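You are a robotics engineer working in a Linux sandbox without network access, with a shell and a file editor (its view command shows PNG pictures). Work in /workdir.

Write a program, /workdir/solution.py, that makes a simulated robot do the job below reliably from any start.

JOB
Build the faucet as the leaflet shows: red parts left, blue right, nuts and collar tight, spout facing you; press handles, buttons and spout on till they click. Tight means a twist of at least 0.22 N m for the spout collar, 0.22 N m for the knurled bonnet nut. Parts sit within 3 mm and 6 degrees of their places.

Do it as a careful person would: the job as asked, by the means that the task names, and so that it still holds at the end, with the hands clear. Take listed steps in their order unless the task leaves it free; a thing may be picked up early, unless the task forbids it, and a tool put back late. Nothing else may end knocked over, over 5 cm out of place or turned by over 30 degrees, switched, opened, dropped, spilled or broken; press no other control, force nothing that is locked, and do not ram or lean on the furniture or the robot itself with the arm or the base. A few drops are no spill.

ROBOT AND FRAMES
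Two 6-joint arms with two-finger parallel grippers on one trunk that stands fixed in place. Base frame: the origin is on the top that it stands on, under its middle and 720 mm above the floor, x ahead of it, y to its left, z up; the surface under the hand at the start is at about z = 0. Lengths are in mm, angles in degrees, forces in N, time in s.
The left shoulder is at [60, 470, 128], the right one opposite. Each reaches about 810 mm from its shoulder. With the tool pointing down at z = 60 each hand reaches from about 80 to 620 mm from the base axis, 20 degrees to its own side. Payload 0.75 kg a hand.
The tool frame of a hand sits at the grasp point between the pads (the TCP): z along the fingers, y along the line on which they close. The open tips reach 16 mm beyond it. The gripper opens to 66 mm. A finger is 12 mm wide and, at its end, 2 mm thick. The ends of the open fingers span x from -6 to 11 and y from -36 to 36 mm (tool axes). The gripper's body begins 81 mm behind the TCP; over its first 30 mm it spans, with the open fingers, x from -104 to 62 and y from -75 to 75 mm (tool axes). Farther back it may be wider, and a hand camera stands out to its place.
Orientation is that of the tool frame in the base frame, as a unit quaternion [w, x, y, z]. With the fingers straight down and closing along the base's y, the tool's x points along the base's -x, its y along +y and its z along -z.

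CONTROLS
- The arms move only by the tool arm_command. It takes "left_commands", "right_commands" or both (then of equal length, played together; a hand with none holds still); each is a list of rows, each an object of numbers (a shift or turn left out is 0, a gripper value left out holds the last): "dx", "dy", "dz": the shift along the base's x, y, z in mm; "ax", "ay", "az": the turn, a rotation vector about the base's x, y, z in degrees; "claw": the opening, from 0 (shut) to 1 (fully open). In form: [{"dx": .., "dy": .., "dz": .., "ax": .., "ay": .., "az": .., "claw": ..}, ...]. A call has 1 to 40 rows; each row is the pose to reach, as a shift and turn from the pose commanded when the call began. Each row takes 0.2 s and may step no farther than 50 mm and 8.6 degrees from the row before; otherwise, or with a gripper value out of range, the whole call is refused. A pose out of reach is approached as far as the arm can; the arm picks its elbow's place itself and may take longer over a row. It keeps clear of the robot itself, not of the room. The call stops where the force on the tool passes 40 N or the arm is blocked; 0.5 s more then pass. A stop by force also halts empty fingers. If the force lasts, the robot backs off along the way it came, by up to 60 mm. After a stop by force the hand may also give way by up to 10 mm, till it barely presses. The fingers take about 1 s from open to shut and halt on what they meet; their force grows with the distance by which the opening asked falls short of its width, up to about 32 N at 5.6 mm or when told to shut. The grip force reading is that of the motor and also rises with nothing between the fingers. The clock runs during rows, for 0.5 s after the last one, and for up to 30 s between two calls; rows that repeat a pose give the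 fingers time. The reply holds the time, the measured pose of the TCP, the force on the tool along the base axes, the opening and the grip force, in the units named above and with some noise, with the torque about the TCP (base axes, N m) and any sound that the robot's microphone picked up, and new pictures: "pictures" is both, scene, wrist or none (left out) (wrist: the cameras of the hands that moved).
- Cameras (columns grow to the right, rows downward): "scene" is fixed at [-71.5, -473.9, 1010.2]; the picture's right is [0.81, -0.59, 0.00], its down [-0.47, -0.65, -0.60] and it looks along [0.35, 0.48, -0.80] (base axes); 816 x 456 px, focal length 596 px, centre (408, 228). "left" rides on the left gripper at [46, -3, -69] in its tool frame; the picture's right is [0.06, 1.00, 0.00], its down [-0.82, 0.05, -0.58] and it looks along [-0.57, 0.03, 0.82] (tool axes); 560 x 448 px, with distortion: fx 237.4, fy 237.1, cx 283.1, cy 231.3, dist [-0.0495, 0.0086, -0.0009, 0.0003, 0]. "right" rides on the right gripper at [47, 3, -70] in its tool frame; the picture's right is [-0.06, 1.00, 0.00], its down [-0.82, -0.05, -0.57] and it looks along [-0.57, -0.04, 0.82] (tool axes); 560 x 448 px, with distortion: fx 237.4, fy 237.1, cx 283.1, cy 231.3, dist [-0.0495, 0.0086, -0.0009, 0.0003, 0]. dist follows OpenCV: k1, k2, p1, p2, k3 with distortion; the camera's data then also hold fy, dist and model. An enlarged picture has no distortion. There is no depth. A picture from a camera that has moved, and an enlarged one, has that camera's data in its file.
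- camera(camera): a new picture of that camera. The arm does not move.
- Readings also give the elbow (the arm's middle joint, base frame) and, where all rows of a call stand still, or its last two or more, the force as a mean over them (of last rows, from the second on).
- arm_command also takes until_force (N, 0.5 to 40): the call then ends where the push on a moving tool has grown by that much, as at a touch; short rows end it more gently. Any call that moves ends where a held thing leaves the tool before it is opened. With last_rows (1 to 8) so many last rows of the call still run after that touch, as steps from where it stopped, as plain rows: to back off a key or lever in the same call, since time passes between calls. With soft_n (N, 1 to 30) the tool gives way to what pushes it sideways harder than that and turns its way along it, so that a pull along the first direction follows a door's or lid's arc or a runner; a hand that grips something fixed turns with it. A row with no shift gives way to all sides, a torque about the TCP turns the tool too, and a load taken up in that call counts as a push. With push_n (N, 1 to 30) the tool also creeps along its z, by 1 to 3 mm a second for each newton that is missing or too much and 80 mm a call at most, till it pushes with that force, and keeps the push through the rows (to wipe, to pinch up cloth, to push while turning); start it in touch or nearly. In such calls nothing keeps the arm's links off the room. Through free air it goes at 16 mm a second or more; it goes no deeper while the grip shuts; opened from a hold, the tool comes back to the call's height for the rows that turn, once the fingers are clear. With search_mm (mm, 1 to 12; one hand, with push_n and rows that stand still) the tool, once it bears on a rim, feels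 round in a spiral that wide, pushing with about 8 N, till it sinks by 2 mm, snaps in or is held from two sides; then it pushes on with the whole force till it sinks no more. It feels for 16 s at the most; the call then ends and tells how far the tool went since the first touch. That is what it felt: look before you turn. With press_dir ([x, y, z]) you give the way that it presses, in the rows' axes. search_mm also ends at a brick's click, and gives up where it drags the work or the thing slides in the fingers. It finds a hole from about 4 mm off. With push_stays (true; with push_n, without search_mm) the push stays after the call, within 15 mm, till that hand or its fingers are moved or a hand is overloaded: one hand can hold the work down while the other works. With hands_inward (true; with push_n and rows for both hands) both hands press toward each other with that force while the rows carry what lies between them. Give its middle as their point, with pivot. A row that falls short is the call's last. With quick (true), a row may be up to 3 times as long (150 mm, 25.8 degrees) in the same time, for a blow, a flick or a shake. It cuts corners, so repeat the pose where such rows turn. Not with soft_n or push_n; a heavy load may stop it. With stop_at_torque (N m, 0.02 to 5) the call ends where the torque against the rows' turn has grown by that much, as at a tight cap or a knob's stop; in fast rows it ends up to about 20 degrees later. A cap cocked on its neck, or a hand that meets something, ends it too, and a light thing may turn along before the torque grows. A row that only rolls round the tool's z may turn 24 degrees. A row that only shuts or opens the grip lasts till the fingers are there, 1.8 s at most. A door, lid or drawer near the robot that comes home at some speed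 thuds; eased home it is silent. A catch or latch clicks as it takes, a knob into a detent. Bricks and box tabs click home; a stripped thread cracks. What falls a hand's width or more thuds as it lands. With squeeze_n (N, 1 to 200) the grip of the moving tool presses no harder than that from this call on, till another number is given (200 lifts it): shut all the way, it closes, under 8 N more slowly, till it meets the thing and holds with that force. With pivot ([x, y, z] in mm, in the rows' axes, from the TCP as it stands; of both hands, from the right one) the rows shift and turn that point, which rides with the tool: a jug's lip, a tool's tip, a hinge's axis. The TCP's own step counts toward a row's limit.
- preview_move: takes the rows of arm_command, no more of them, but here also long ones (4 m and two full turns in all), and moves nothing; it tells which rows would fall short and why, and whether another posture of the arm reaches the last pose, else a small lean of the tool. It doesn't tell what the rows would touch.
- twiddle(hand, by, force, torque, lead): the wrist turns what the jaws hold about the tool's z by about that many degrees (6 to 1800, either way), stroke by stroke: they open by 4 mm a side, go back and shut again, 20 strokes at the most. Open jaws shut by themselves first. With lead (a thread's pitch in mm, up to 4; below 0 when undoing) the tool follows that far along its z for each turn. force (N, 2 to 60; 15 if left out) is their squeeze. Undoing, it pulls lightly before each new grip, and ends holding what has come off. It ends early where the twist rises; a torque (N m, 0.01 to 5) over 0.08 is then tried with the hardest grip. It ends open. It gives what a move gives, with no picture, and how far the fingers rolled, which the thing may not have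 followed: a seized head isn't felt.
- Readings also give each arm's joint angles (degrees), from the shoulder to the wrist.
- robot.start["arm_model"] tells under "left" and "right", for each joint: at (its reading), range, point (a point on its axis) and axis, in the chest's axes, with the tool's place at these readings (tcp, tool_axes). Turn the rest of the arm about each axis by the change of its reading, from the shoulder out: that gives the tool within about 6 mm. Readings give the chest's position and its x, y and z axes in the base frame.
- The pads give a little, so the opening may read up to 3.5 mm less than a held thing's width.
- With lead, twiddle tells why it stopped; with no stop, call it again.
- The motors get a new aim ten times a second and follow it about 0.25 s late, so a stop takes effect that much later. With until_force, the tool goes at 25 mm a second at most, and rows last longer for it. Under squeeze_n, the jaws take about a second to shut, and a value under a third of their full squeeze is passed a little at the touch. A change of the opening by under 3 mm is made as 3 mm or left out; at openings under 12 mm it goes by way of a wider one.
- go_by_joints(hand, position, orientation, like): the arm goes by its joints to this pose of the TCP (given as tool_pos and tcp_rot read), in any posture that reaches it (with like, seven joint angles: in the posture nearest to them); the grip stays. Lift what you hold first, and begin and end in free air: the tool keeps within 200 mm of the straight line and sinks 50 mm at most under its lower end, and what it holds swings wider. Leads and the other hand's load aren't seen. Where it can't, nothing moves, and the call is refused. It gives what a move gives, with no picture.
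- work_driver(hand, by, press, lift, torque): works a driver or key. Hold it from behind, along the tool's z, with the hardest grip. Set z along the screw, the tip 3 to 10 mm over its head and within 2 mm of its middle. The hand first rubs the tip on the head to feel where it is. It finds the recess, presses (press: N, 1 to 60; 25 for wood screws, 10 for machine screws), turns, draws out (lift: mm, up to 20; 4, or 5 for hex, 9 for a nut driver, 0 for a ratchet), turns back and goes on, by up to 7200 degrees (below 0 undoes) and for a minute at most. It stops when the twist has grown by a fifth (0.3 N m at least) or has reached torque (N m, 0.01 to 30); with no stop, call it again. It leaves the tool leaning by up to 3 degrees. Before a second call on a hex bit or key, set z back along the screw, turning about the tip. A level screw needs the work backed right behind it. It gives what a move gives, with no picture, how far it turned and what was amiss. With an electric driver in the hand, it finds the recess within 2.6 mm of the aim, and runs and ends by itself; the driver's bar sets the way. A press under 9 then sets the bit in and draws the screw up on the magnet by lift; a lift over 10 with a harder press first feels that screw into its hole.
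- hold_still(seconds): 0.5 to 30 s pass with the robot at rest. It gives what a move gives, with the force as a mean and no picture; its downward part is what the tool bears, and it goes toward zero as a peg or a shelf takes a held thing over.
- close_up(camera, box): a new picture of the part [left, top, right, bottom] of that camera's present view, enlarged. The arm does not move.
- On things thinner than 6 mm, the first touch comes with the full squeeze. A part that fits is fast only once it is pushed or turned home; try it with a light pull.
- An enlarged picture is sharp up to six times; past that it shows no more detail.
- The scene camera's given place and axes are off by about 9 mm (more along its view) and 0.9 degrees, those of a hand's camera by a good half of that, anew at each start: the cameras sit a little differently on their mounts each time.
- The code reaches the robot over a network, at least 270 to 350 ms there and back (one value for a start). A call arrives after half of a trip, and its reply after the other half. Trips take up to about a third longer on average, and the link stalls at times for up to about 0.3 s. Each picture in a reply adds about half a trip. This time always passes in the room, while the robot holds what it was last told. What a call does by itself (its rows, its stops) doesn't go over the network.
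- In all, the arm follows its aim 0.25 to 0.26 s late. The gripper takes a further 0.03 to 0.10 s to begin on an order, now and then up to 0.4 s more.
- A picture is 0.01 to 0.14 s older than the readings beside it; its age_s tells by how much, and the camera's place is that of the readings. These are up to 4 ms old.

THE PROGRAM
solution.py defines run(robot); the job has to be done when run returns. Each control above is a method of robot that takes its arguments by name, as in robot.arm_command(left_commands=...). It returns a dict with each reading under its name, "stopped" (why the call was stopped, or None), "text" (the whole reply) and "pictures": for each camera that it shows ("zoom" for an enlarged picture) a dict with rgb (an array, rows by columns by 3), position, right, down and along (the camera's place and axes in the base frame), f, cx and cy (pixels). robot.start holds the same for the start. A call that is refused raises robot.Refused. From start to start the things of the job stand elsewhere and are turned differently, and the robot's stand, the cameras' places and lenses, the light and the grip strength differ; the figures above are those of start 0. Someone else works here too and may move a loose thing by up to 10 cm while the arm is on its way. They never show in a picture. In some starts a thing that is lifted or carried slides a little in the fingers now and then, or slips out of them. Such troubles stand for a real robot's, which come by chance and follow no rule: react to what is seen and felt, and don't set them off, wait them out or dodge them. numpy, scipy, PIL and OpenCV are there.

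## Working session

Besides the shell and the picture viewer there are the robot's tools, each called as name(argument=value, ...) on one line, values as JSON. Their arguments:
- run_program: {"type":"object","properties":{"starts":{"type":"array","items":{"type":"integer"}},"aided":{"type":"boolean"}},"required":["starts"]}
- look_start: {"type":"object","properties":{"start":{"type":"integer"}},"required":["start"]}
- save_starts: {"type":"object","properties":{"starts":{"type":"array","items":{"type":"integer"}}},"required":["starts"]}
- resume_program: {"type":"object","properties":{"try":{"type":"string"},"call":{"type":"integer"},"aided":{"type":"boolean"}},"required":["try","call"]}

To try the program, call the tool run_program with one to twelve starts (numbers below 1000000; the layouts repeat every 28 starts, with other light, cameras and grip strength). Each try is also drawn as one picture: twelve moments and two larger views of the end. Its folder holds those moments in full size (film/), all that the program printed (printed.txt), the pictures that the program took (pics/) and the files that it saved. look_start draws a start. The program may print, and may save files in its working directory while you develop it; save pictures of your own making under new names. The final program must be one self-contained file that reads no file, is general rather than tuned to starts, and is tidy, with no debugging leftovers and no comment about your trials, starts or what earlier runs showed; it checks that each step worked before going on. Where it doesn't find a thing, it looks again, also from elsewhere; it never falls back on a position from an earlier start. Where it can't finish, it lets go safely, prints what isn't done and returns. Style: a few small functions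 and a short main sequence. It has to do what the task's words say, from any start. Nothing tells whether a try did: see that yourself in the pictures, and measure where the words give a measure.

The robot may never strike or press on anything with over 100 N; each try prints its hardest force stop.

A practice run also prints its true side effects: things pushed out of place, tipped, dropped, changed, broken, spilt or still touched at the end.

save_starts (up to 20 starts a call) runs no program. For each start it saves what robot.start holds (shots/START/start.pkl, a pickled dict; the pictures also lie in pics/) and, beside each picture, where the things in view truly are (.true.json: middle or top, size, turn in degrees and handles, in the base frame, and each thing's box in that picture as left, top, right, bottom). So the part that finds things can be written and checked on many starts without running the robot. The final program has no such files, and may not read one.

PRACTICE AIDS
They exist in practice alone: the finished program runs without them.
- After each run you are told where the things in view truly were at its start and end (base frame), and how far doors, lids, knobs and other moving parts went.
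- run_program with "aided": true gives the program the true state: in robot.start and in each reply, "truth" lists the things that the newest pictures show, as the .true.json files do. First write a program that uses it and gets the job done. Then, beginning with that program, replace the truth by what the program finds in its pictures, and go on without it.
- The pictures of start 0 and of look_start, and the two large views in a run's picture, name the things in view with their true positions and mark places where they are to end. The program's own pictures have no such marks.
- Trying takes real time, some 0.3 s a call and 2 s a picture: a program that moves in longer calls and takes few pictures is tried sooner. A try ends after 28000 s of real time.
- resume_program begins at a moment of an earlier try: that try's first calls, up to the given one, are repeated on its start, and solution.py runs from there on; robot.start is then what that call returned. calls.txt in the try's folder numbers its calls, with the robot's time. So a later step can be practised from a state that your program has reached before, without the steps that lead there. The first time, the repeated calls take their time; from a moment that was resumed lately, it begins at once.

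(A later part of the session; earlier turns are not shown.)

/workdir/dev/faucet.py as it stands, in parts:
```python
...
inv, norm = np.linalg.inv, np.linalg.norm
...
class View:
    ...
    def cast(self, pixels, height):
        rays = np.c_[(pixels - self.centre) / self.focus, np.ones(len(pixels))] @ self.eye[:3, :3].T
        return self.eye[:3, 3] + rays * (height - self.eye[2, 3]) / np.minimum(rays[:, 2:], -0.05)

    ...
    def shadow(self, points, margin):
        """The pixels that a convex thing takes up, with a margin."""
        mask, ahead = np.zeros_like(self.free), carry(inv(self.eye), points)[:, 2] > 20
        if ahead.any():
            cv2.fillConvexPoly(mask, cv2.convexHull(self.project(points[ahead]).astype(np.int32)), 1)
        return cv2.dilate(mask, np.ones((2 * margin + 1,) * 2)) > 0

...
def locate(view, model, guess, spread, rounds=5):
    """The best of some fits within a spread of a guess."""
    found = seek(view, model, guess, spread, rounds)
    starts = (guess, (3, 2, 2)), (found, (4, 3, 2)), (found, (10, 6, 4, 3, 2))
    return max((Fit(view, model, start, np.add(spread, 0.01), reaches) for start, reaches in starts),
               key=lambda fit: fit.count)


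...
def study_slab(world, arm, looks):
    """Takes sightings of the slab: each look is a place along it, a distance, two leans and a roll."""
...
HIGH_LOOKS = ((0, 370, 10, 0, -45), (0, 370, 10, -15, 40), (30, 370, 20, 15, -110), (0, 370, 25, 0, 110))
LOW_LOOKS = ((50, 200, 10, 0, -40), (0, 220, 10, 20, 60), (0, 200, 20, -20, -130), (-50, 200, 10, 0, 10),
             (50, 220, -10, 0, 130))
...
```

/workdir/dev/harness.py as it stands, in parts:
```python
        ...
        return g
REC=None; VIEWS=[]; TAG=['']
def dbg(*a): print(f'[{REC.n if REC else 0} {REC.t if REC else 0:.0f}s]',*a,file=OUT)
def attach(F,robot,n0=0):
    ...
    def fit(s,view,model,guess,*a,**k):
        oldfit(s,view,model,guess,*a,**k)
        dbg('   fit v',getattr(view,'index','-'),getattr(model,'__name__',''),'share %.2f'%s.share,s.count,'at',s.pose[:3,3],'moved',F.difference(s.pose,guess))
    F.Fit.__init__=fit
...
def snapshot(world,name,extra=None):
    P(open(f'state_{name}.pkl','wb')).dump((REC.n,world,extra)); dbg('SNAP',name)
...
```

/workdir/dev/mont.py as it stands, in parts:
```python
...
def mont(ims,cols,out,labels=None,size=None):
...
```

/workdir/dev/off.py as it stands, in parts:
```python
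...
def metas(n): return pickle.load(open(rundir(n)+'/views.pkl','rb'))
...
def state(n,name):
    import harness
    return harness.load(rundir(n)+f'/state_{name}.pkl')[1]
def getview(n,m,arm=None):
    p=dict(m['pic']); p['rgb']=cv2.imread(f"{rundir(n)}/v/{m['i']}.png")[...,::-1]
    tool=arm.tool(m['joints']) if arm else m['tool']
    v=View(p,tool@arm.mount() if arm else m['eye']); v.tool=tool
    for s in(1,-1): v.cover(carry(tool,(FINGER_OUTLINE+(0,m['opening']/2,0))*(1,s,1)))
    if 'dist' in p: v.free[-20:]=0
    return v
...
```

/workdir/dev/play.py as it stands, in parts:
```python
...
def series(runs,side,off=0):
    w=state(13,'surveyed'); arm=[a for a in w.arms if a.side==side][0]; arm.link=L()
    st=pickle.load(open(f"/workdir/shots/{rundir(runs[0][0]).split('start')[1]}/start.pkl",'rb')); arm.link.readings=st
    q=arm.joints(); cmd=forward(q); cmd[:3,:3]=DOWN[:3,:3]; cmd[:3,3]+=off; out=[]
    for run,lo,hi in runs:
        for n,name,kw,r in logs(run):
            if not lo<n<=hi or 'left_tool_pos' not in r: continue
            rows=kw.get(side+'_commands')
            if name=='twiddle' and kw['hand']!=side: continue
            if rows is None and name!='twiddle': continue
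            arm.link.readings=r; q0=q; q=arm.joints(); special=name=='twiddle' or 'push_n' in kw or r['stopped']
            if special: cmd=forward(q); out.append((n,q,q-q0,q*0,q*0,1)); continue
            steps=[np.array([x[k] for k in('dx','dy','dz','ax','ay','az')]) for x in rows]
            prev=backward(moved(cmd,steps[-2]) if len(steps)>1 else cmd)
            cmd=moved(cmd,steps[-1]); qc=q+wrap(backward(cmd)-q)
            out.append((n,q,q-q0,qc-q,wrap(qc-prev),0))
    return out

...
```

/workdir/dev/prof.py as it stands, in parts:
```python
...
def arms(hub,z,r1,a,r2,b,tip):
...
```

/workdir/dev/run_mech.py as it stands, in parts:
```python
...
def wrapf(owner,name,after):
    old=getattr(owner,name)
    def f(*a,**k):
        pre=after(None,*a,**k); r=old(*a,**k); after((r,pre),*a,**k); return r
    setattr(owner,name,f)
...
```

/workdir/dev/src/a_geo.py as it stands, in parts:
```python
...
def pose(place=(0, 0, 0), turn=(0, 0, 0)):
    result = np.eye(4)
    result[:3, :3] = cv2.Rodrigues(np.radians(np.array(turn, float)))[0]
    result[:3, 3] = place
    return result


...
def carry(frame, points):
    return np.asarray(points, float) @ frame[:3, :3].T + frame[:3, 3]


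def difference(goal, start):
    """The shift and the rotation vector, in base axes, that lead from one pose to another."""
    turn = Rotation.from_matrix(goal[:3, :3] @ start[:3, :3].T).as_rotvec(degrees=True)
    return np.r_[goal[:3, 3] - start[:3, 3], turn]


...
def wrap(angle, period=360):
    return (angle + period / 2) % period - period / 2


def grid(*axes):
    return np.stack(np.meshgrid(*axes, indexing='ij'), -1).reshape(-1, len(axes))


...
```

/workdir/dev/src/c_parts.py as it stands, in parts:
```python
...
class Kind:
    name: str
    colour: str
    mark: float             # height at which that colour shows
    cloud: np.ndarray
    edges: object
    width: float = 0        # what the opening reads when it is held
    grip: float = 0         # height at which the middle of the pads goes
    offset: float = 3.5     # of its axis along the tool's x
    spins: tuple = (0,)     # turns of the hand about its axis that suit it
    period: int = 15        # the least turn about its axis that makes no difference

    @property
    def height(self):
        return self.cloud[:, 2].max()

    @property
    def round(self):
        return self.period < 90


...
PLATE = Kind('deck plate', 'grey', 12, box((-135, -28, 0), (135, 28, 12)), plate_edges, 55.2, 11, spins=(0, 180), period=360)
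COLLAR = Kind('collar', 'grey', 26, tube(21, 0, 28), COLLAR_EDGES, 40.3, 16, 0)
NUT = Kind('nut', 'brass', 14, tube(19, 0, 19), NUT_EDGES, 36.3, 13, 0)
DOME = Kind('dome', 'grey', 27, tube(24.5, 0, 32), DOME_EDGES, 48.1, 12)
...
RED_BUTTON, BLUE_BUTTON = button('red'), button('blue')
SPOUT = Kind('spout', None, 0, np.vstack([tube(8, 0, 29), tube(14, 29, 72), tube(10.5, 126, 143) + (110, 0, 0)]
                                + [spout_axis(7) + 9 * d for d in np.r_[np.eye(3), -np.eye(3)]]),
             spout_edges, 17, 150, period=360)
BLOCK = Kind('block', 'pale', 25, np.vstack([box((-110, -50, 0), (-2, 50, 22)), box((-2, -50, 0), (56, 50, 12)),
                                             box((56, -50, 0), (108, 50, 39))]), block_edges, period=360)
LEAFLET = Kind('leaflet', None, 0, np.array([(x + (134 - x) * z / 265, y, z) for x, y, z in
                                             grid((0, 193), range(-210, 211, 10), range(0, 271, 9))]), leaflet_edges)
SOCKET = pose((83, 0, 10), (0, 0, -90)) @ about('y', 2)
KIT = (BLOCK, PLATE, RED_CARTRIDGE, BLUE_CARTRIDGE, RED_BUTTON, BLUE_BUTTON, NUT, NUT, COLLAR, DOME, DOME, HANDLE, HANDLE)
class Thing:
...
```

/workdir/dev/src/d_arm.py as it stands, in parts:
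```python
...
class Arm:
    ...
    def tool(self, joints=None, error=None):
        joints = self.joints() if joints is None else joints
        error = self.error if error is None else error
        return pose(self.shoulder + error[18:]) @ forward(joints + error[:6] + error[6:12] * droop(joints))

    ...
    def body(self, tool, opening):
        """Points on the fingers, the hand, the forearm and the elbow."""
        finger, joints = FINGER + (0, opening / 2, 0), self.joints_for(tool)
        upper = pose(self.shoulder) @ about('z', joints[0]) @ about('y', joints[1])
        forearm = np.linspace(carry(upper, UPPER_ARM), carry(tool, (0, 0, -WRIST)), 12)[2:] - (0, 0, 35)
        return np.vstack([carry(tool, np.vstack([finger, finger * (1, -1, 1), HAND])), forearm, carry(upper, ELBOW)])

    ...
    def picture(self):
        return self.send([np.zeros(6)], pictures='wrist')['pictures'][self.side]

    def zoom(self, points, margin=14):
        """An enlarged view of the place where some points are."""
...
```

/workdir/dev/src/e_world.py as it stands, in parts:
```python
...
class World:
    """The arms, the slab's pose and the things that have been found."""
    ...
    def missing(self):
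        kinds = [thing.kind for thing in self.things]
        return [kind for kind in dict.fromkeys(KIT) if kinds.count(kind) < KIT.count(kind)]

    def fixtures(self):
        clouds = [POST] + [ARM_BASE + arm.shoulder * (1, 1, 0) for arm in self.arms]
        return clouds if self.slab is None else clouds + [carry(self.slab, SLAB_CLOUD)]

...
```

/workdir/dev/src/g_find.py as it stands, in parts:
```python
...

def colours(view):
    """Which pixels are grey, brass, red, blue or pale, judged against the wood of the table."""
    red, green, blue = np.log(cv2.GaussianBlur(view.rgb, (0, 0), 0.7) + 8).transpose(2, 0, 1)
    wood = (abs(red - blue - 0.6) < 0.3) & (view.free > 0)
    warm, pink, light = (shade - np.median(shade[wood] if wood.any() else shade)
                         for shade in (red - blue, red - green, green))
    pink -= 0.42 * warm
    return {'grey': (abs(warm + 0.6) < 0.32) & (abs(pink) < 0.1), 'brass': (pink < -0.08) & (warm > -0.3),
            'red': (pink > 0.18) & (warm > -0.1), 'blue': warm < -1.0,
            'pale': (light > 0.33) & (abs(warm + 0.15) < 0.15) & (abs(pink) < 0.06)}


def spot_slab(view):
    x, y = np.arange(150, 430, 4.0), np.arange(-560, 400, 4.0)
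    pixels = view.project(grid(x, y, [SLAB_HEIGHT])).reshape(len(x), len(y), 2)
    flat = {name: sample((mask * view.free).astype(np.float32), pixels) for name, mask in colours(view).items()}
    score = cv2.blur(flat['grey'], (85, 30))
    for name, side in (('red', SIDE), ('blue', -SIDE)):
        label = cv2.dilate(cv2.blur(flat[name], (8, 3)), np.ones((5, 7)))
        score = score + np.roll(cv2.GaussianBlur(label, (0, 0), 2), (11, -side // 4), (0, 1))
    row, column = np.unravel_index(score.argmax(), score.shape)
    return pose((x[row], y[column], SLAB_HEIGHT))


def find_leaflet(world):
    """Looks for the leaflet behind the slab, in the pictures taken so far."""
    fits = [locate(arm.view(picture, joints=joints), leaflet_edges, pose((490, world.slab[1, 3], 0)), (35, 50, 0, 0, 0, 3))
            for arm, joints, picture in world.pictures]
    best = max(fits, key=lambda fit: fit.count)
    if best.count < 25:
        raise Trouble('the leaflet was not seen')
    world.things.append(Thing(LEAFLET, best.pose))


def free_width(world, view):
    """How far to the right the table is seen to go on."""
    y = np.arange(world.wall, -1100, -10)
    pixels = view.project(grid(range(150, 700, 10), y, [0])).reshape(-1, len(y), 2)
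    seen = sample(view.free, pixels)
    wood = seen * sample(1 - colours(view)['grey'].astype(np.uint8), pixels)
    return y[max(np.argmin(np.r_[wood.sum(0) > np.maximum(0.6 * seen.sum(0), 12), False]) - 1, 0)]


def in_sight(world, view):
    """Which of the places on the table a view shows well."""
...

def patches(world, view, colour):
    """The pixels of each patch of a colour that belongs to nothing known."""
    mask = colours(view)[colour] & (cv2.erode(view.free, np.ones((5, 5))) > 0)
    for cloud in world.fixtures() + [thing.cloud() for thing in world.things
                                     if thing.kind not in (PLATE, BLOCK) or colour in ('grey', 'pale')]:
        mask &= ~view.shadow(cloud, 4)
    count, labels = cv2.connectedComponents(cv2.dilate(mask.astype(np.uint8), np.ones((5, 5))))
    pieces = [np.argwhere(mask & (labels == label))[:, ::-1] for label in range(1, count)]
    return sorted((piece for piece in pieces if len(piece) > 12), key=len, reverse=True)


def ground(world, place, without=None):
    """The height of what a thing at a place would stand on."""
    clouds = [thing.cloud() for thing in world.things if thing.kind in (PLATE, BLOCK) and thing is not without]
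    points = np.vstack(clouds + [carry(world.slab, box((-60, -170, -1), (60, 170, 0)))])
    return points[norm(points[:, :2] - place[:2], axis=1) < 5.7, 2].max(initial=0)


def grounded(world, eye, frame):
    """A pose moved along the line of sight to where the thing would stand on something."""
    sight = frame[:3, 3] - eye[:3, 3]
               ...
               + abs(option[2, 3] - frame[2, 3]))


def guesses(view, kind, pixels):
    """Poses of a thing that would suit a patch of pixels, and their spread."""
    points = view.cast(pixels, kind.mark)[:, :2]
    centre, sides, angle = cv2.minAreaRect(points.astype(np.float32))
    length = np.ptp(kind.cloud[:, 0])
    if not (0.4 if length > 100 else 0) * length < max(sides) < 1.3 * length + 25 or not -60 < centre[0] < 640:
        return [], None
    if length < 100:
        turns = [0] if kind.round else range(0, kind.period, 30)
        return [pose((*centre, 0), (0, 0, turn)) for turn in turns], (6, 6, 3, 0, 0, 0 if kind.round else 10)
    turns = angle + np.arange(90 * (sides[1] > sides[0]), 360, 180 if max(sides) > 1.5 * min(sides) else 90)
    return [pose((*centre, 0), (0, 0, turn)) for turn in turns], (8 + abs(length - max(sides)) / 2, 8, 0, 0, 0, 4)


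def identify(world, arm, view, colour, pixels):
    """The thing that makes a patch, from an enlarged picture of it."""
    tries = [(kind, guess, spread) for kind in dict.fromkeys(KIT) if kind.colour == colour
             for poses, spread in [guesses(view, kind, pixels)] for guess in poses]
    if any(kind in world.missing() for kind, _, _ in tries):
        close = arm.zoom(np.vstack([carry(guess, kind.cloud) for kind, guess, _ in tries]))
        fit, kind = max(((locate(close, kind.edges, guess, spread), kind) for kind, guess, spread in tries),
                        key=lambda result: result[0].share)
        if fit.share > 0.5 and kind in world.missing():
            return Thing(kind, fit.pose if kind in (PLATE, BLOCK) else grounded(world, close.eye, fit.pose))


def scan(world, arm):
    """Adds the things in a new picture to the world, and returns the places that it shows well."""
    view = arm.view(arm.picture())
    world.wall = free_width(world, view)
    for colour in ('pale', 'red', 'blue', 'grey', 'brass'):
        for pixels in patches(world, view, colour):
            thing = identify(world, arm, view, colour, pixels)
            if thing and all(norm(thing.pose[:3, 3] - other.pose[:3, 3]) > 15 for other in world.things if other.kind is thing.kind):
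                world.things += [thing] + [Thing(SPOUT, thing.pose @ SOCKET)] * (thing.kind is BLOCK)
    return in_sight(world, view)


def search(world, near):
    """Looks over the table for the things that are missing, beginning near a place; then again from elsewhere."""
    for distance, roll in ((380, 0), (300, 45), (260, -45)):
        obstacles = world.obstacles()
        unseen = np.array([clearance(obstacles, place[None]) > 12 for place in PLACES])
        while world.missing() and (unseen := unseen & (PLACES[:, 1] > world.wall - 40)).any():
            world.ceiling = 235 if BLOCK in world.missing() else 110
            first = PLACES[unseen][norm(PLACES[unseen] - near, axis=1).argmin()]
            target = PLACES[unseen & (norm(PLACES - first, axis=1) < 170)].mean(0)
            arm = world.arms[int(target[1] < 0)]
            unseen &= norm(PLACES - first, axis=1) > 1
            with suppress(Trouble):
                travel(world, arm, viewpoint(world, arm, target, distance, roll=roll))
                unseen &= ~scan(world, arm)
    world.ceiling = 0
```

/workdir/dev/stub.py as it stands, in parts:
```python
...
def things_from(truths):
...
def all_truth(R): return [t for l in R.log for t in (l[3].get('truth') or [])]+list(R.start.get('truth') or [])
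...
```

View /workdir/out/s.jpg

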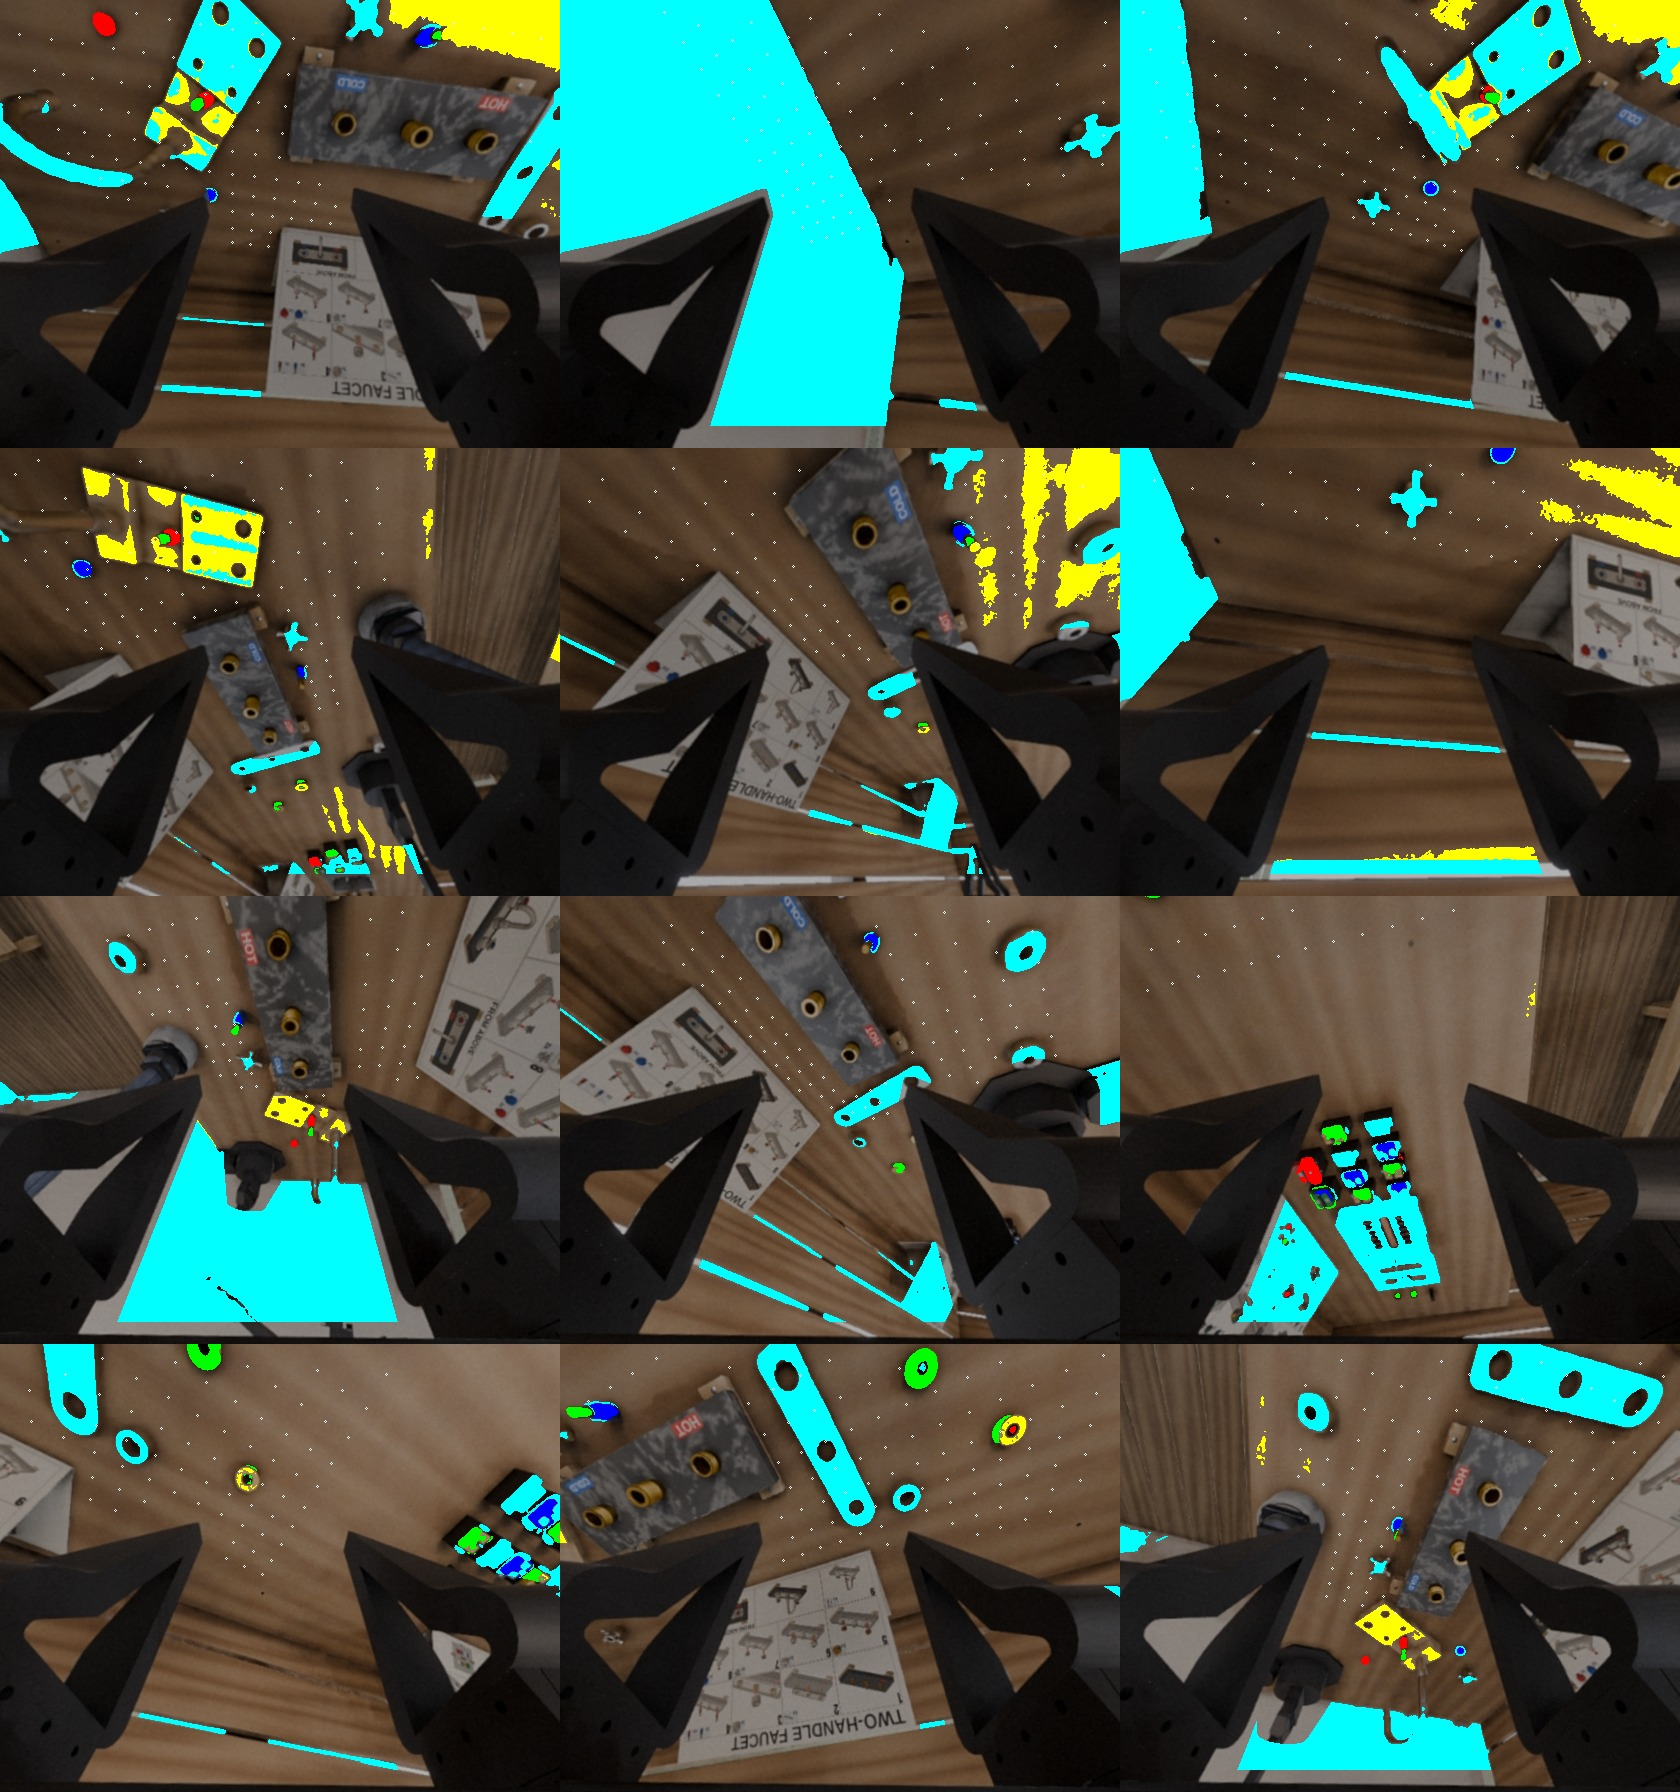

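```bash
cd /workdir; python3 - <<'E'
def sub(f,a,b):
    s=open(f).read(); assert a in s,(f,a); open(f,'w').write(s.replace(a,b))
s=open('dev/src/g_find.py').read()
a=s.index("def colours(view):"); b=s.index("def spot_slab")
s=s[:a]+'''def table_pixels(view, wall):
    """The pixels that look down on the working part of the table."""
    places = view.cast(grid(range(448), range(560))[:, ::-1], 15).reshape(448, 560, 3)
    steep = norm(places - view.eye[:3, 3], axis=2) < 1.75 * view.eye[2, 3]
    return steep & (view.free > 0) & ((places > (-80, wall, 0)) & (places < (650, 770, 99))).all(2)


def colours(view):
    """Which pixels are pale, red, blue, grey or brass, judged against the wood of the table round them."""
    red, green, blue = np.log(cv2.GaussianBlur(view.rgb, (0, 0), 0.7) + 8).transpose(2, 0, 1)
    shades = np.dstack([red - blue, 0.58 * red - green + 0.42 * blue, green])
    wood = (abs(red - blue - 0.6) < 0.35) & table_pixels(view, -1000)
    shades -= np.median(shades[wood], axis=0) if wood.any() else (0.55, 0, 4.5)
    wood = (wood & (abs(shades) < (0.22, 0.06, 0.7)).all(2)).astype(np.float32)
    shades -= cv2.blur(shades * wood[..., None], (171, 171)) / (cv2.blur(wood, (171, 171))[..., None] + 0.05)
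    warm, pink, light = shades.transpose(2, 0, 1)
    return {'pale': (light > 0.3) & (warm > -0.42), 'red': (pink > 0.18) & (warm > -0.1), 'blue': warm < -1.0,
            'grey': (abs(warm + 0.6) < 0.32) & (abs(pink) < 0.1), 'brass': (pink < -0.08) & (warm > -0.3)}


'''+s[b:]
a=s.index("def patches("); b=s.index("def ground(")
s=s[:a]+'''def patches(world, view, colour, mask):
    """The pixels of each patch of a colour that belongs to nothing known."""
    for cloud in world.fixtures() + [thing.cloud() for thing in world.things
                                     if thing.kind not in (PLATE, BLOCK) or colour in ('grey', 'pale')]:
        mask = mask & ~view.shadow(cloud, 4)
    count, labels = cv2.connectedComponents(cv2.dilate(mask.astype(np.uint8), np.ones((5, 5))))
    pieces = [np.argwhere(mask & (labels == label))[:, ::-1] for label in range(1, count)]
    return sorted((piece for piece in pieces if len(piece) > 15), key=len, reverse=True)


'''+s[b:]
a=s.index("def guesses("); b=s.index("def search(")
s=s[:a]+'''def guesses(view, kind, pixels):
    """Poses of a thing that would suit a patch of pixels."""
    centre, sides, angle = cv2.minAreaRect(view.cast(pixels, kind.mark)[:, :2].astype(np.float32))
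    length, width = np.ptp(kind.cloud[:, :2], axis=0)
    if length < 100:
        turns = [0] if kind.round else range(0, kind.period, 30)
        return [pose((*centre, 0), (0, 0, turn)) for turn in turns if 0.4 * length < max(sides) < length + 30]
    return [pose((*centre, 0), (0, 0, angle + 90 * quarter)) @ pose((end * (length - sides[quarter % 2]) / 2, 0, 0))
            for quarter in range(4) for end in (1, -1)
            if 90 < sides[quarter % 2] < length + 50 and -12 < sides[1 - quarter % 2] - width < 40]


def identify(world, arm, view, colour, pixels):
    """The thing that makes a patch, from an enlarged picture of it."""
    tries = [(kind, guess) for kind in dict.fromkeys(KIT) if colour in kind.colours for guess in guesses(view, kind, pixels)]
    if any(kind in world.missing() for kind, _ in tries):
        close = arm.zoom(np.vstack([carry(guess, kind.cloud) for kind, guess in tries]))
        fit, kind = max(((locate(close, kind.edges, guess, (7, 7, 3, 0, 0, 600 / kind.period * (not kind.round))), kind)
                         for kind, guess in tries), key=lambda result: result[0].share)
        if fit.share > 0.5 and kind in world.missing():
            return Thing(kind, grounded(world, close.eye, fit.pose))


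def scan(world, arm):
    """Adds the things in a new picture to the world, and returns the places that it shows well."""
    view = arm.view(arm.picture())
    world.wall = free_width(world, view)
    table = table_pixels(view, world.wall + 15)
    for colour, mask in colours(view).items():
        for pixels in patches(world, view, colour, mask & table):
            thing = identify(world, arm, view, colour, pixels)
            if thing and all(norm(thing.pose[:2, 3] - other.pose[:2, 3]) > 18 for other in world.things if other.kind is thing.kind):
                world.things += [thing] + [Thing(SPOUT, thing.pose @ SOCKET)] * (thing.kind is BLOCK)
    return in_sight(world, view)


'''+s[b:]
open('dev/src/g_find.py','w').write(s)
sub('dev/src/c_parts.py',"    colour: str\n    mark: float             # height at which that colour shows","    colours: str\n    mark: float             # height at which these show")
sub('dev/src/c_parts.py',"'nut', 'brass'","'nut', 'brass, pale'")
sub('dev/src/c_parts.py',"'spout', None","'spout', ''")
sub('dev/src/c_parts.py',"'leaflet', None","'leaflet', ''")
E
cat > /tmp/a.py <<'E'
from off import *
M=metas(13); w=state(13,'surveyed'); truth=w.things; w.things=[t for t in truth if t.kind is LEAFLET]
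ims=[]
C=dict(pale=(255,255,0),red=(255,0,0),blue=(0,0,255),grey=(0,255,255),brass=(0,255,0))
for i in (0,4,5,6,7,8,10,11,13,14,15,16):
    m=M[i]; v=getview(13,m,w.arms[m['side']=='right']); im=(v.rgb*.7).astype(np.uint8)
    w.wall=-585; t=time.time(); print(i,free_width(w,v),time.time()-t); tab=table_pixels(v,-620); im[~tab]//=2
    for c,mask in list(colours(v).items())[::-1]:
        for p in patches(w,v,c,mask&tab):
            im[p[:,1],p[:,0]]=C[c]
            g=[(k.name,len(guesses(v,k,p))) for k in dict.fromkeys(KIT) if c in k.colours and guesses(v,k,p)]
            if g: print('   ',c,len(p),v.cast(p,15).mean(0),g)
    ims.append(im)
mont(ims,3,'out/s.jpg',None,(480,384))
E
dev/py /tmp/a.py
```

```text
0 -635 0.09898543357849121
    brass 130 [ 294.08 -253.41   15.  ] [('nut', 1)]
    grey 3172 [324.24 304.63  15.  ] [('deck plate', 4)]
    grey 2511 [ 418.41 -503.12   15.  ] [('deck plate', 4)]
    grey 829 [167.62 -34.27  15.  ] [('collar', 1), ('dome', 1), ('handle', 3)]
    grey 603 [ 373.64 -259.11   15.  ] [('collar', 1), ('dome', 1), ('handle', 3)]
    grey 238 [ 341.93 -327.27   15.  ] [('collar', 1), ('dome', 1), ('handle', 3)]
    grey 128 [ 276.28 -284.78   15.  ] [('collar', 1), ('dome', 1), ('handle', 3)]
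    grey 53 [166.09  52.7   15.  ] [('collar', 1), ('dome', 1)]
    grey 52 [ 329.84 -487.53   15.  ] [('collar', 1)]
    grey 50 [ 312.11 -226.83   15.  ] [('collar', 1)]
    grey 45 [ 446.5  -238.94   15.  ] [('collar', 1), ('dome', 1), ('handle', 3)]
    grey 22 [184.05  58.45  15.  ] [('collar', 1)]
    grey 17 [424.36 419.56  15.  ] [('collar', 1), ('dome', 1)]
    blue 193 [177.08  48.98  15.  ] [('blue cartridge', 1), ('blue button', 1)]
    blue 89 [ 446.94 -241.63   15.  ] [('blue cartridge', 1), ('blue button', 1)]
    red 402 [ 215.25 -365.3    15.  ] [('red cartridge', 1), ('red button', 1)]
    red 140 [ 285.22 -237.64   15.  ] [('red cartridge', 1), ('red button', 1)]
    pale 9585 [ 258.06 -225.92   15.  ] [('block', 4)]
    pale 508 [153.49  13.66  15.  ] [('nut', 1)]
    pale 114 [164.84 -30.35  15.  ] [('nut', 1)]
    pale 17 [ 423.59 -415.92   15.  ] [('nut', 1)]
4 -645 0.08201313018798828
    grey 1006 [ 517.85 -329.48   15.  ] [('collar', 1), ('dome', 1), ('handle', 3)]
5 -635 0.08163332939147949
    brass 130 [ 284.42 -220.38   15.  ] [('nut', 1)]
    grey 3011 [ 335.83 -306.38   15.  ] [('deck plate', 4)]
    grey 697 [163.75 -25.03  15.  ] [('collar', 1), ('dome', 1), ('handle', 3)]
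    grey 346 [ 520.28 -331.4    15.  ] [('collar', 1), ('dome', 1), ('handle', 3)]
    grey 77 [ 448.76 -243.79   15.  ] [('collar', 1), ('dome', 1), ('handle', 3)]
    blue 110 [ 448.87 -245.06   15.  ] [('blue cartridge', 1), ('blue button', 1)]
    red 66 [ 283.34 -233.22   15.  ] [('red cartridge', 1), ('red button', 1)]
    pale 9516 [ 250.24 -220.34   15.  ] [('block', 4)]
    pale 139 [162.08 -22.75  15.  ] [('nut', 1)]
    pale 90 [ 303.61 -372.72   15.  ] [('nut', 1)]
6 -585 0.07795071601867676
    brass 86 [ 300.63 -239.28   15.  ] [('nut', 1)]
    grey 750 [313.22 308.14  15.  ] [('deck plate', 4)]
    grey 382 [ 390.   -258.83   15.  ] [('collar', 1), ('dome', 1), ('handle', 3)]
    grey 272 [165.59 -31.3   15.  ] [('collar', 1), ('dome', 1), ('handle', 3)]
    grey 228 [ 508.05 -319.43   15.  ] [('collar', 1), ('dome', 1), ('handle', 3)]
    grey 145 [ 354.49 -327.69   15.  ] [('collar', 1), ('dome', 1)]
    grey 127 [ 359.07 -238.9    15.  ] [('collar', 1), ('dome', 1), ('handle', 3)]
    grey 54 [ 450.63 -245.61   15.  ] [('collar', 1), ('dome', 1), ('handle', 3)]
    grey 21 [167.05  54.71  15.  ] [('collar', 1), ('dome', 1), ('handle', 3)]
    blue 217 [ 444.97 -244.17   15.  ] [('blue cartridge', 1), ('blue button', 1)]
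    blue 52 [174.38  48.64  15.  ] [('blue cartridge', 1), ('blue button', 1)]
    red 159 [ 286.92 -237.37   15.  ] [('red cartridge', 1), ('red button', 1)]
    pale 6601 [ 240.74 -219.32   15.  ] [('block', 4)]
    pale 34 [157.62 -27.66  15.  ] [('nut', 1)]
7 -585 0.08595776557922363
    grey 820 [165.58 -29.09  15.  ] [('collar', 1), ('dome', 1), ('handle', 3)]
    grey 761 [394.95 313.54  15.  ] [('deck plate', 4)]
    grey 731 [  8.96 183.71  15.  ] [('collar', 1), ('dome', 1), ('handle', 3)]
    grey 100 [ 27.59 335.2   15.  ] [('collar', 1), ('dome', 1), ('handle', 3)]
    grey 47 [166.14  52.38  15.  ] [('collar', 1), ('dome', 1)]
    grey 29 [202.16 283.46  15.  ] [('collar', 1), ('dome', 1)]
    grey 19 [180.84  63.62  15.  ] [('collar', 1), ('dome', 1)]
    blue 166 [177.19  50.13  15.  ] [('blue cartridge', 1), ('blue button', 1)]
    pale 201 [164.12 -25.59  15.  ] [('nut', 1)]
    pale 155 [  5.28 184.35  15.  ] [('nut', 1)]
    pale 22 [ 30.29 334.61  15.  ] [('nut', 1)]
8 -635 0.07867026329040527
    grey 987 [ 516.19 -332.02   15.  ] [('collar', 1), ('dome', 1), ('handle', 3)]
    grey 76 [ 456.95 -243.18   15.  ] [('collar', 1), ('dome', 1), ('handle', 3)]
    blue 239 [ 454.14 -244.08   15.  ] [('blue cartridge', 1), ('blue button', 1)]
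10 -645 0.07688498497009277
    brass 56 [157.15  29.15  15.  ] [('nut', 1)]
    brass 34 [ 275.39 -302.27   15.  ] [('nut', 1)]
    grey 438 [  9.5 177.   15. ] [('collar', 1), ('dome', 1), ('handle', 3)]
    grey 110 [160.02 -46.47  15.  ] [('collar', 1), ('dome', 1), ('handle', 3)]
    grey 96 [ 255.39 -179.39   15.  ] [('dome', 1), ('handle', 3)]
    grey 41 [ 347.14 -367.7    15.  ] [('collar', 1), ('dome', 1), ('handle', 3)]
    grey 38 [ 372.74 -289.26   15.  ] [('collar', 1), ('dome', 1), ('handle', 3)]
    grey 33 [167.15  51.43  15.  ] [('collar', 1), ('dome', 1), ('handle', 3)]
    grey 17 [ 234.41 -263.92   15.  ] [('collar', 1), ('dome', 1), ('handle', 3)]
    blue 38 [171.32  50.12  15.  ] [('blue cartridge', 1), ('blue button', 1)]
    red 65 [ 281.89 -252.87   15.  ] [('red cartridge', 1), ('red button', 1)]
    red 39 [ 216.79 -361.1    15.  ] [('red cartridge', 1), ('red button', 1)]
    pale 976 [ 235.67 -209.51   15.  ] [('block', 4)]
    pale 224 [ 11.78 182.7   15.  ] [('nut', 1)]
    pale 36 [159.15 -51.86  15.  ] [('nut', 1)]
11 -585 0.07917928695678711
    brass 81 [395.78 565.7   15.  ] [('nut', 1)]
    grey 1792 [315.81 306.75  15.  ] [('deck plate', 4)]
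    grey 821 [ 12.82 178.99  15.  ] [('collar', 1), ('dome', 1), ('handle', 3)]
    grey 284 [ 35.04 336.88  15.  ] [('collar', 1), ('dome', 1), ('handle', 3)]
    grey 63 [173.55  52.31  15.  ] [('collar', 1), ('dome', 1), ('handle', 3)]
    grey 40 [443.61 422.78  15.  ] [('collar', 1), ('dome', 1), ('handle', 3)]
    blue 112 [173.16  49.69  15.  ] [('blue cartridge', 1), ('blue button', 1)]
    pale 568 [ 12.6  180.14  15.  ] [('nut', 1)]
    pale 170 [ 33.39 337.91  15.  ] [('nut', 1)]
    pale 22 [207.05 289.46  15.  ] [('nut', 1)]
13 -585 0.07772612571716309
    brass 24 [399.56 595.45  15.  ] [('nut', 1)]
14 -585 0.08051872253417969
    brass 638 [296.39 469.65  15.  ] [('nut', 1)]
    brass 17 [384.18 574.19  15.  ] [('nut', 1)]
    grey 3587 [405.83 328.74  15.  ] [('deck plate', 4)]
    grey 578 [444.6  407.08  15.  ] [('collar', 1), ('dome', 1), ('handle', 3)]
    pale 246 [404.37 574.19  15.  ] [('nut', 1)]
    pale 35 [457.22 321.23  15.  ] [('nut', 1)]
15 -585 0.07883787155151367
    brass 952 [289.44 465.37  15.  ] [('nut', 1)]
    brass 229 [162.78  15.93  15.  ] [('nut', 1)]
    brass 173 [395.82 556.43  15.  ] [('nut', 1)]
    grey 6515 [312.3  313.05  15.  ] [('deck plate', 4)]
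    grey 417 [444.36 412.12  15.  ] [('collar', 1), ('dome', 1), ('handle', 3)]
    grey 103 [169.97  43.86  15.  ] [('collar', 1), ('dome', 1), ('handle', 3)]
    blue 334 [174.94  49.63  15.  ] [('blue cartridge', 1), ('blue button', 1)]
    red 35 [403.64 576.06  15.  ] [('red cartridge', 1)]
    pale 375 [404.17 575.75  15.  ] [('nut', 1)]
    pale 251 [ 299.5  -205.03   15.  ] [('nut', 1)]
    pale 27 [445.78 421.08  15.  ] [('nut', 1)]
    pale 16 [458.43 332.83  15.  ] [('nut', 1)]
16 -645 0.09253931045532227
    brass 43 [ 307.94 -303.15   15.  ] [('nut', 1)]
    grey 8939 [325.64 313.29  15.  ] [('deck plate', 4)]
    grey 679 [ 13.58 175.86  15.  ] [('collar', 1), ('dome', 1), ('handle', 3)]
    grey 144 [166.13 -45.85  15.  ] [('collar', 1), ('dome', 1), ('handle', 3)]
    grey 50 [ 448.11 -240.11   15.  ] [('collar', 1), ('dome', 1), ('handle', 3)]
    grey 39 [169.85  54.65  15.  ] [('collar', 1), ('dome', 1), ('handle', 3)]
    grey 30 [ 232.75 -262.26   15.  ] [('collar', 1), ('dome', 1), ('handle', 3)]
    blue 64 [173.33  54.11  15.  ] [('blue cartridge', 1), ('blue button', 1)]
    blue 40 [ 446.8  -236.84   15.  ] [('blue cartridge', 1), ('blue button', 1)]
    red 72 [ 290.97 -253.56   15.  ] [('red cartridge', 1), ('red button', 1)]
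    red 57 [ 214.54 -359.01   15.  ] [('red cartridge', 1), ('red button', 1)]
    pale 1207 [ 234.79 -207.8    15.  ] [('block', 4)]
    pale 368 [ 14.65 181.31  15.  ] [('nut', 1)]
    pale 151 [ 377.33 -275.31   15.  ] [('nut', 1)]
    pale 75 [167.86 -47.56  15.  ] [('nut', 1)]
    pale 60 [ 335.   -331.85   15.  ] [('nut', 1)]
    pale 49 [201.43 288.94  15.  ] [('nut', 1)]
    pale 24 [244.18 303.03  15.  ] [('nut', 1)]
```

View /workdir/out/s.jpg

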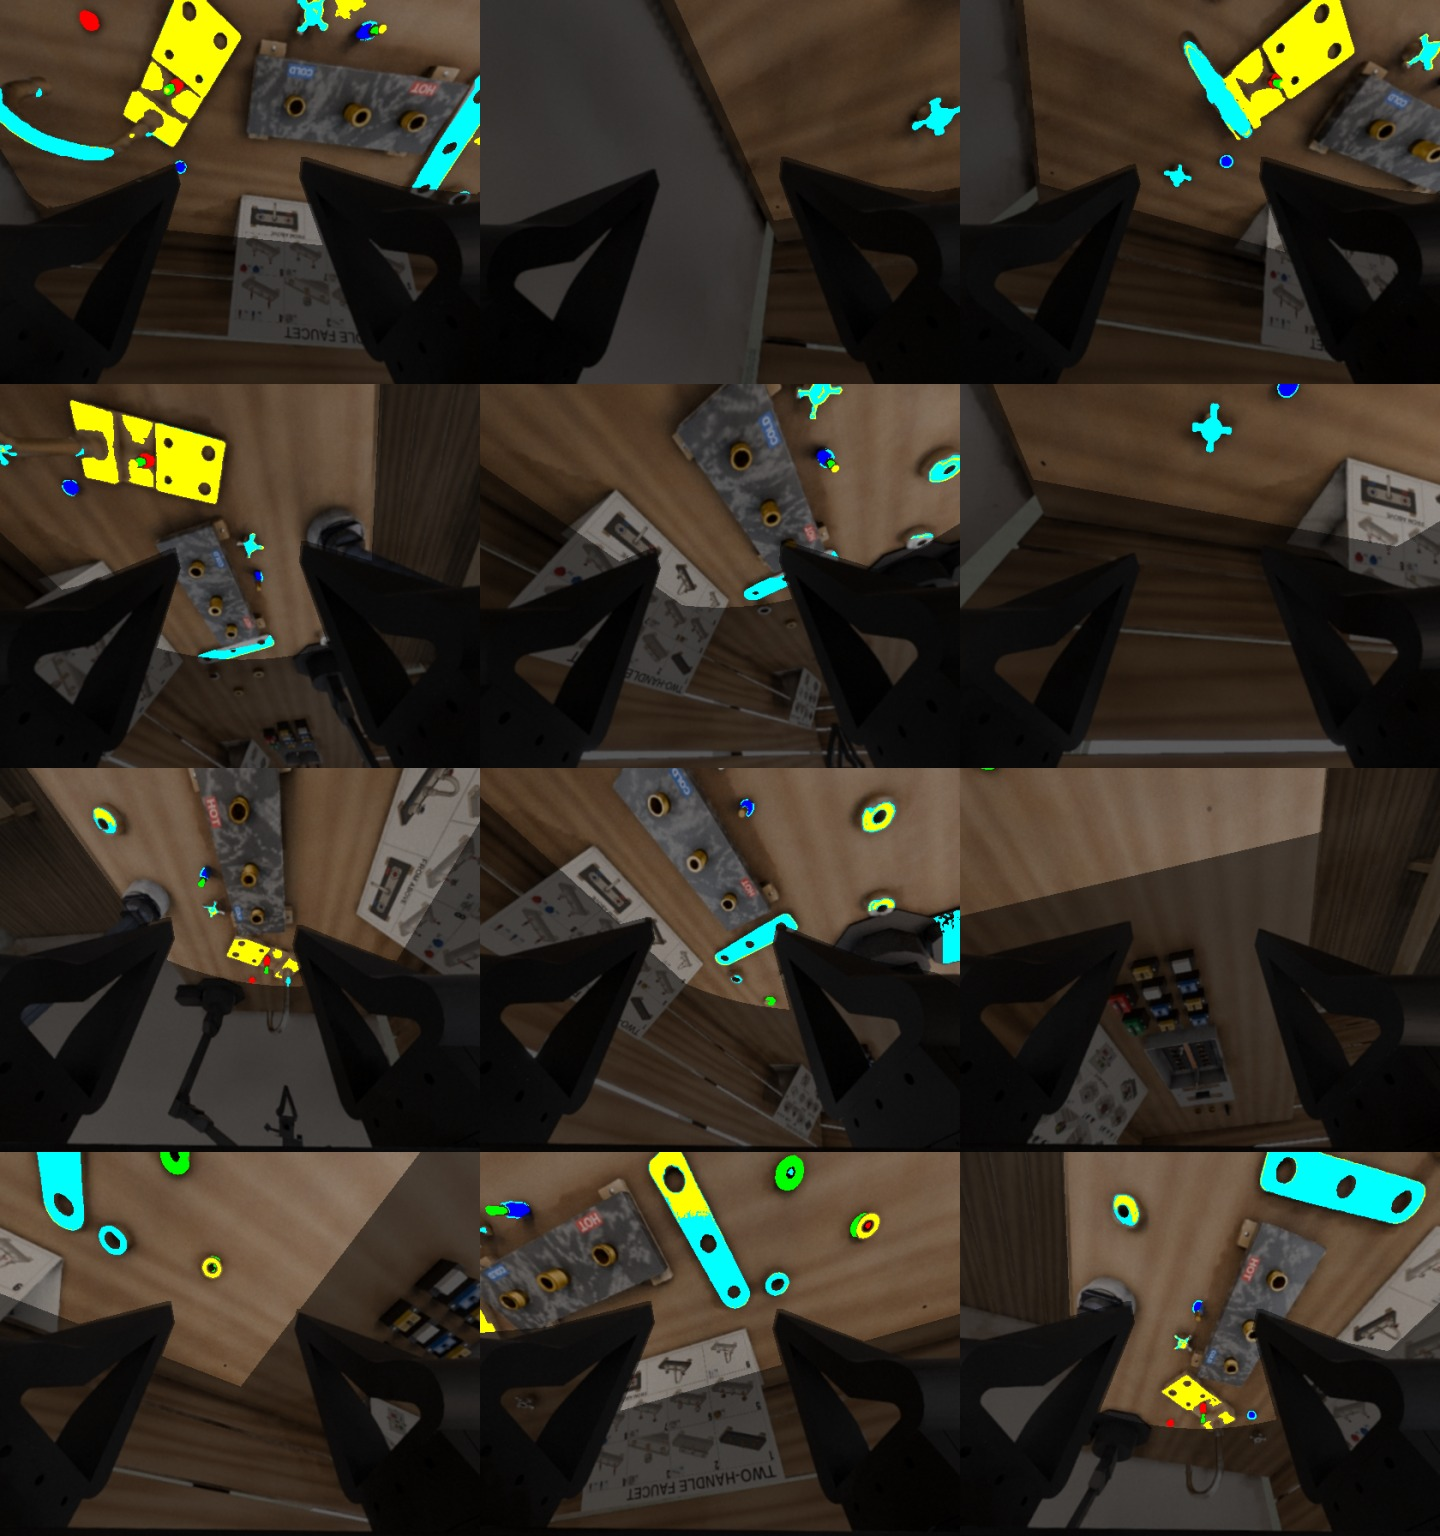

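```bash
cd /workdir; python3 - <<'E'
def sub(f,a,b):
    s=open(f).read(); assert a in s,(f,a); open(f,'w').write(s.replace(a,b))
sub('dev/src/c_parts.py',"'nut', 'brass, pale'","'nut', 'brass'")
sub('dev/src/c_parts.py',"    colours: str\n    mark: float             # height at which these show","    colour: str\n    mark: float             # height at which that shows")
sub('dev/src/g_find.py',"if colour in kind.colours for","if kind.colour == colour for")
sub('dev/src/g_find.py','''    return {'pale': (light > 0.3) & (warm > -0.42), 'red': (pink > 0.18) & (warm > -0.1), 'blue': warm < -1.0,
            'grey': (abs(warm + 0.6) < 0.32) & (abs(pink) < 0.1), 'brass': (pink < -0.08) & (warm > -0.3)}''',
'''    return {'pale': (light > 0.3) & (warm > -0.42), 'red': (pink > 0.18) & (warm > -0.1), 'blue': warm < -1.0,
            'grey': (abs(warm + 0.6) < 0.32) & (abs(pink) < 0.1),
            'brass': ((pink < -0.08) | (light > 0.4)) & (warm > -0.3)}''')
sub('dev/src/g_find.py',"or colour in ('grey', 'pale')]","or colour not in ('red', 'blue')]")
s=open('dev/src/g_find.py').read()
a=s.index("def find_leaflet"); b=s.index("def free_width")
s=s[:a]+s[b:]+'''

def survey(world):
    """Calibrates the arms from high up, finds the things, and calibrates the arms again near the work."""
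    for arm in world.arms[::-1]:
        study_slab(world, arm, HIGH_LOOKS)
    fits = []
    for arm, joints, picture in world.pictures:
        view = arm.view(picture, joints=joints)
        world.wall = free_width(world, view)
        fits.append(locate(view, leaflet_edges, pose((490, world.slab[1, 3], 0)), (35, 50, 0, 0, 0, 3)))
    world.things.append(Thing(LEAFLET, max(fits, key=lambda fit: fit.count).pose))
    search(world, carry(world.slab, (0, 300, 0)))
    for arm in world.arms[::-1]:
        study_slab(world, arm, LOW_LOOKS)
'''
open('dev/src/g_find.py','w').write(s)
E
cat > dev/run_find.py <<'E'
def _ident(r,w,arm,view,colour,pixels):
    if r is None: H.TAG[0]='zoom '+colour; return len(H.VIEWS),time.time()
    H.TAG[0]='scan'
    if len(H.VIEWS)>r[1][0]:
        H.VIEWS[-1].update(colour=colour,pixels=pixels,wide=view.index)
        dbg('  IDENT v',len(H.VIEWS)-1,colour,len(pixels),view.cast(pixels,15).mean(0)[:2],'->',r[0] and (r[0].kind.name,r[0].pose[:3,3]),' '.join(f'{n}:{s:.2f}' for n,s in H.FITS[-99:]),'%.1fs'%(time.time()-r[1][1]))
    H.FITS.clear()
def _scan(r,w,arm):
    if r is None: H.TAG[0]='scan'; return
    dbg('SCAN',arm.side,arm.tool()[:3,3],arm.joints(),'sees',r[0].sum(),'wall',w.wall,'missing',[k.name for k in w.missing()])
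def _loc(r,view,model,*a):
    if r is not None: H.FITS.append((([k.name for k in F.KIT if k.edges is model]+['-'])[0][-4:],r[0].share))
H.FITS=[]
wrapf(F,'identify',_ident); wrapf(F,'scan',_scan); wrapf(F,'locate',_loc)
def score(R,w):
    T=stub.things_from(stub.all_truth(R)); out=[]
    for t in w.things:
        c=[o for o in T if o.kind is t.kind]
        if not c: out.append(t.kind.name+' ?'); continue
        o=min(c,key=lambda o:norm(o.pose[:2,3]-t.pose[:2,3])); d=difference(t.pose,o.pose)
        out.append(f"{t.kind.name} {norm(d[:2]):.0f},z{d[2]:.0f}"+('' if t.kind.round and t.kind is not LEAFLET else f",a{wrap(d[5],t.kind.period if t.kind is not LEAFLET else 360):.0f}"))
    dbg('SCORE','; '.join(out),'MISSING',[k.name for k in w.missing()],'wall',w.wall,'slab',w.slab[:2,3],'views',len(H.VIEWS))
E
python3 - <<'E'
s=open('/workdir/dev/harness.py').read()
s=s.replace("        dbg('   fit v'","        if VERBOSE[0]: dbg('   fit v'").replace("REC=None;","VERBOSE=[0]; REC=None;")
open('/workdir/dev/harness.py','w').write(s)
E
cat > /tmp/body.py <<'E'
def _slab(r,w,arm,p):
    if r is None: H.TAG[0]='slab'; return
    dbg('slab',arm.side,r[0],w.slab is not None and w.slab[:2,3],arm.joints())
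wrapf(F,'sight_slab',_slab)
def main(R):
    w=World(R); survey(w); score(R,w); H.snapshot(w,'surveyed')
E
cat > dev/mk <<'E'
#!/bin/bash
cd /workdir; python3 dev/build.py; cat dev/run_head.py dev/run_mech.py dev/run_find.py /tmp/body.py > solution.py; python3 -c "import sys; sys.path.insert(0,'dev'); import solution"
E
chmod +x dev/mk; dev/mk
```

```text
(no output)
```

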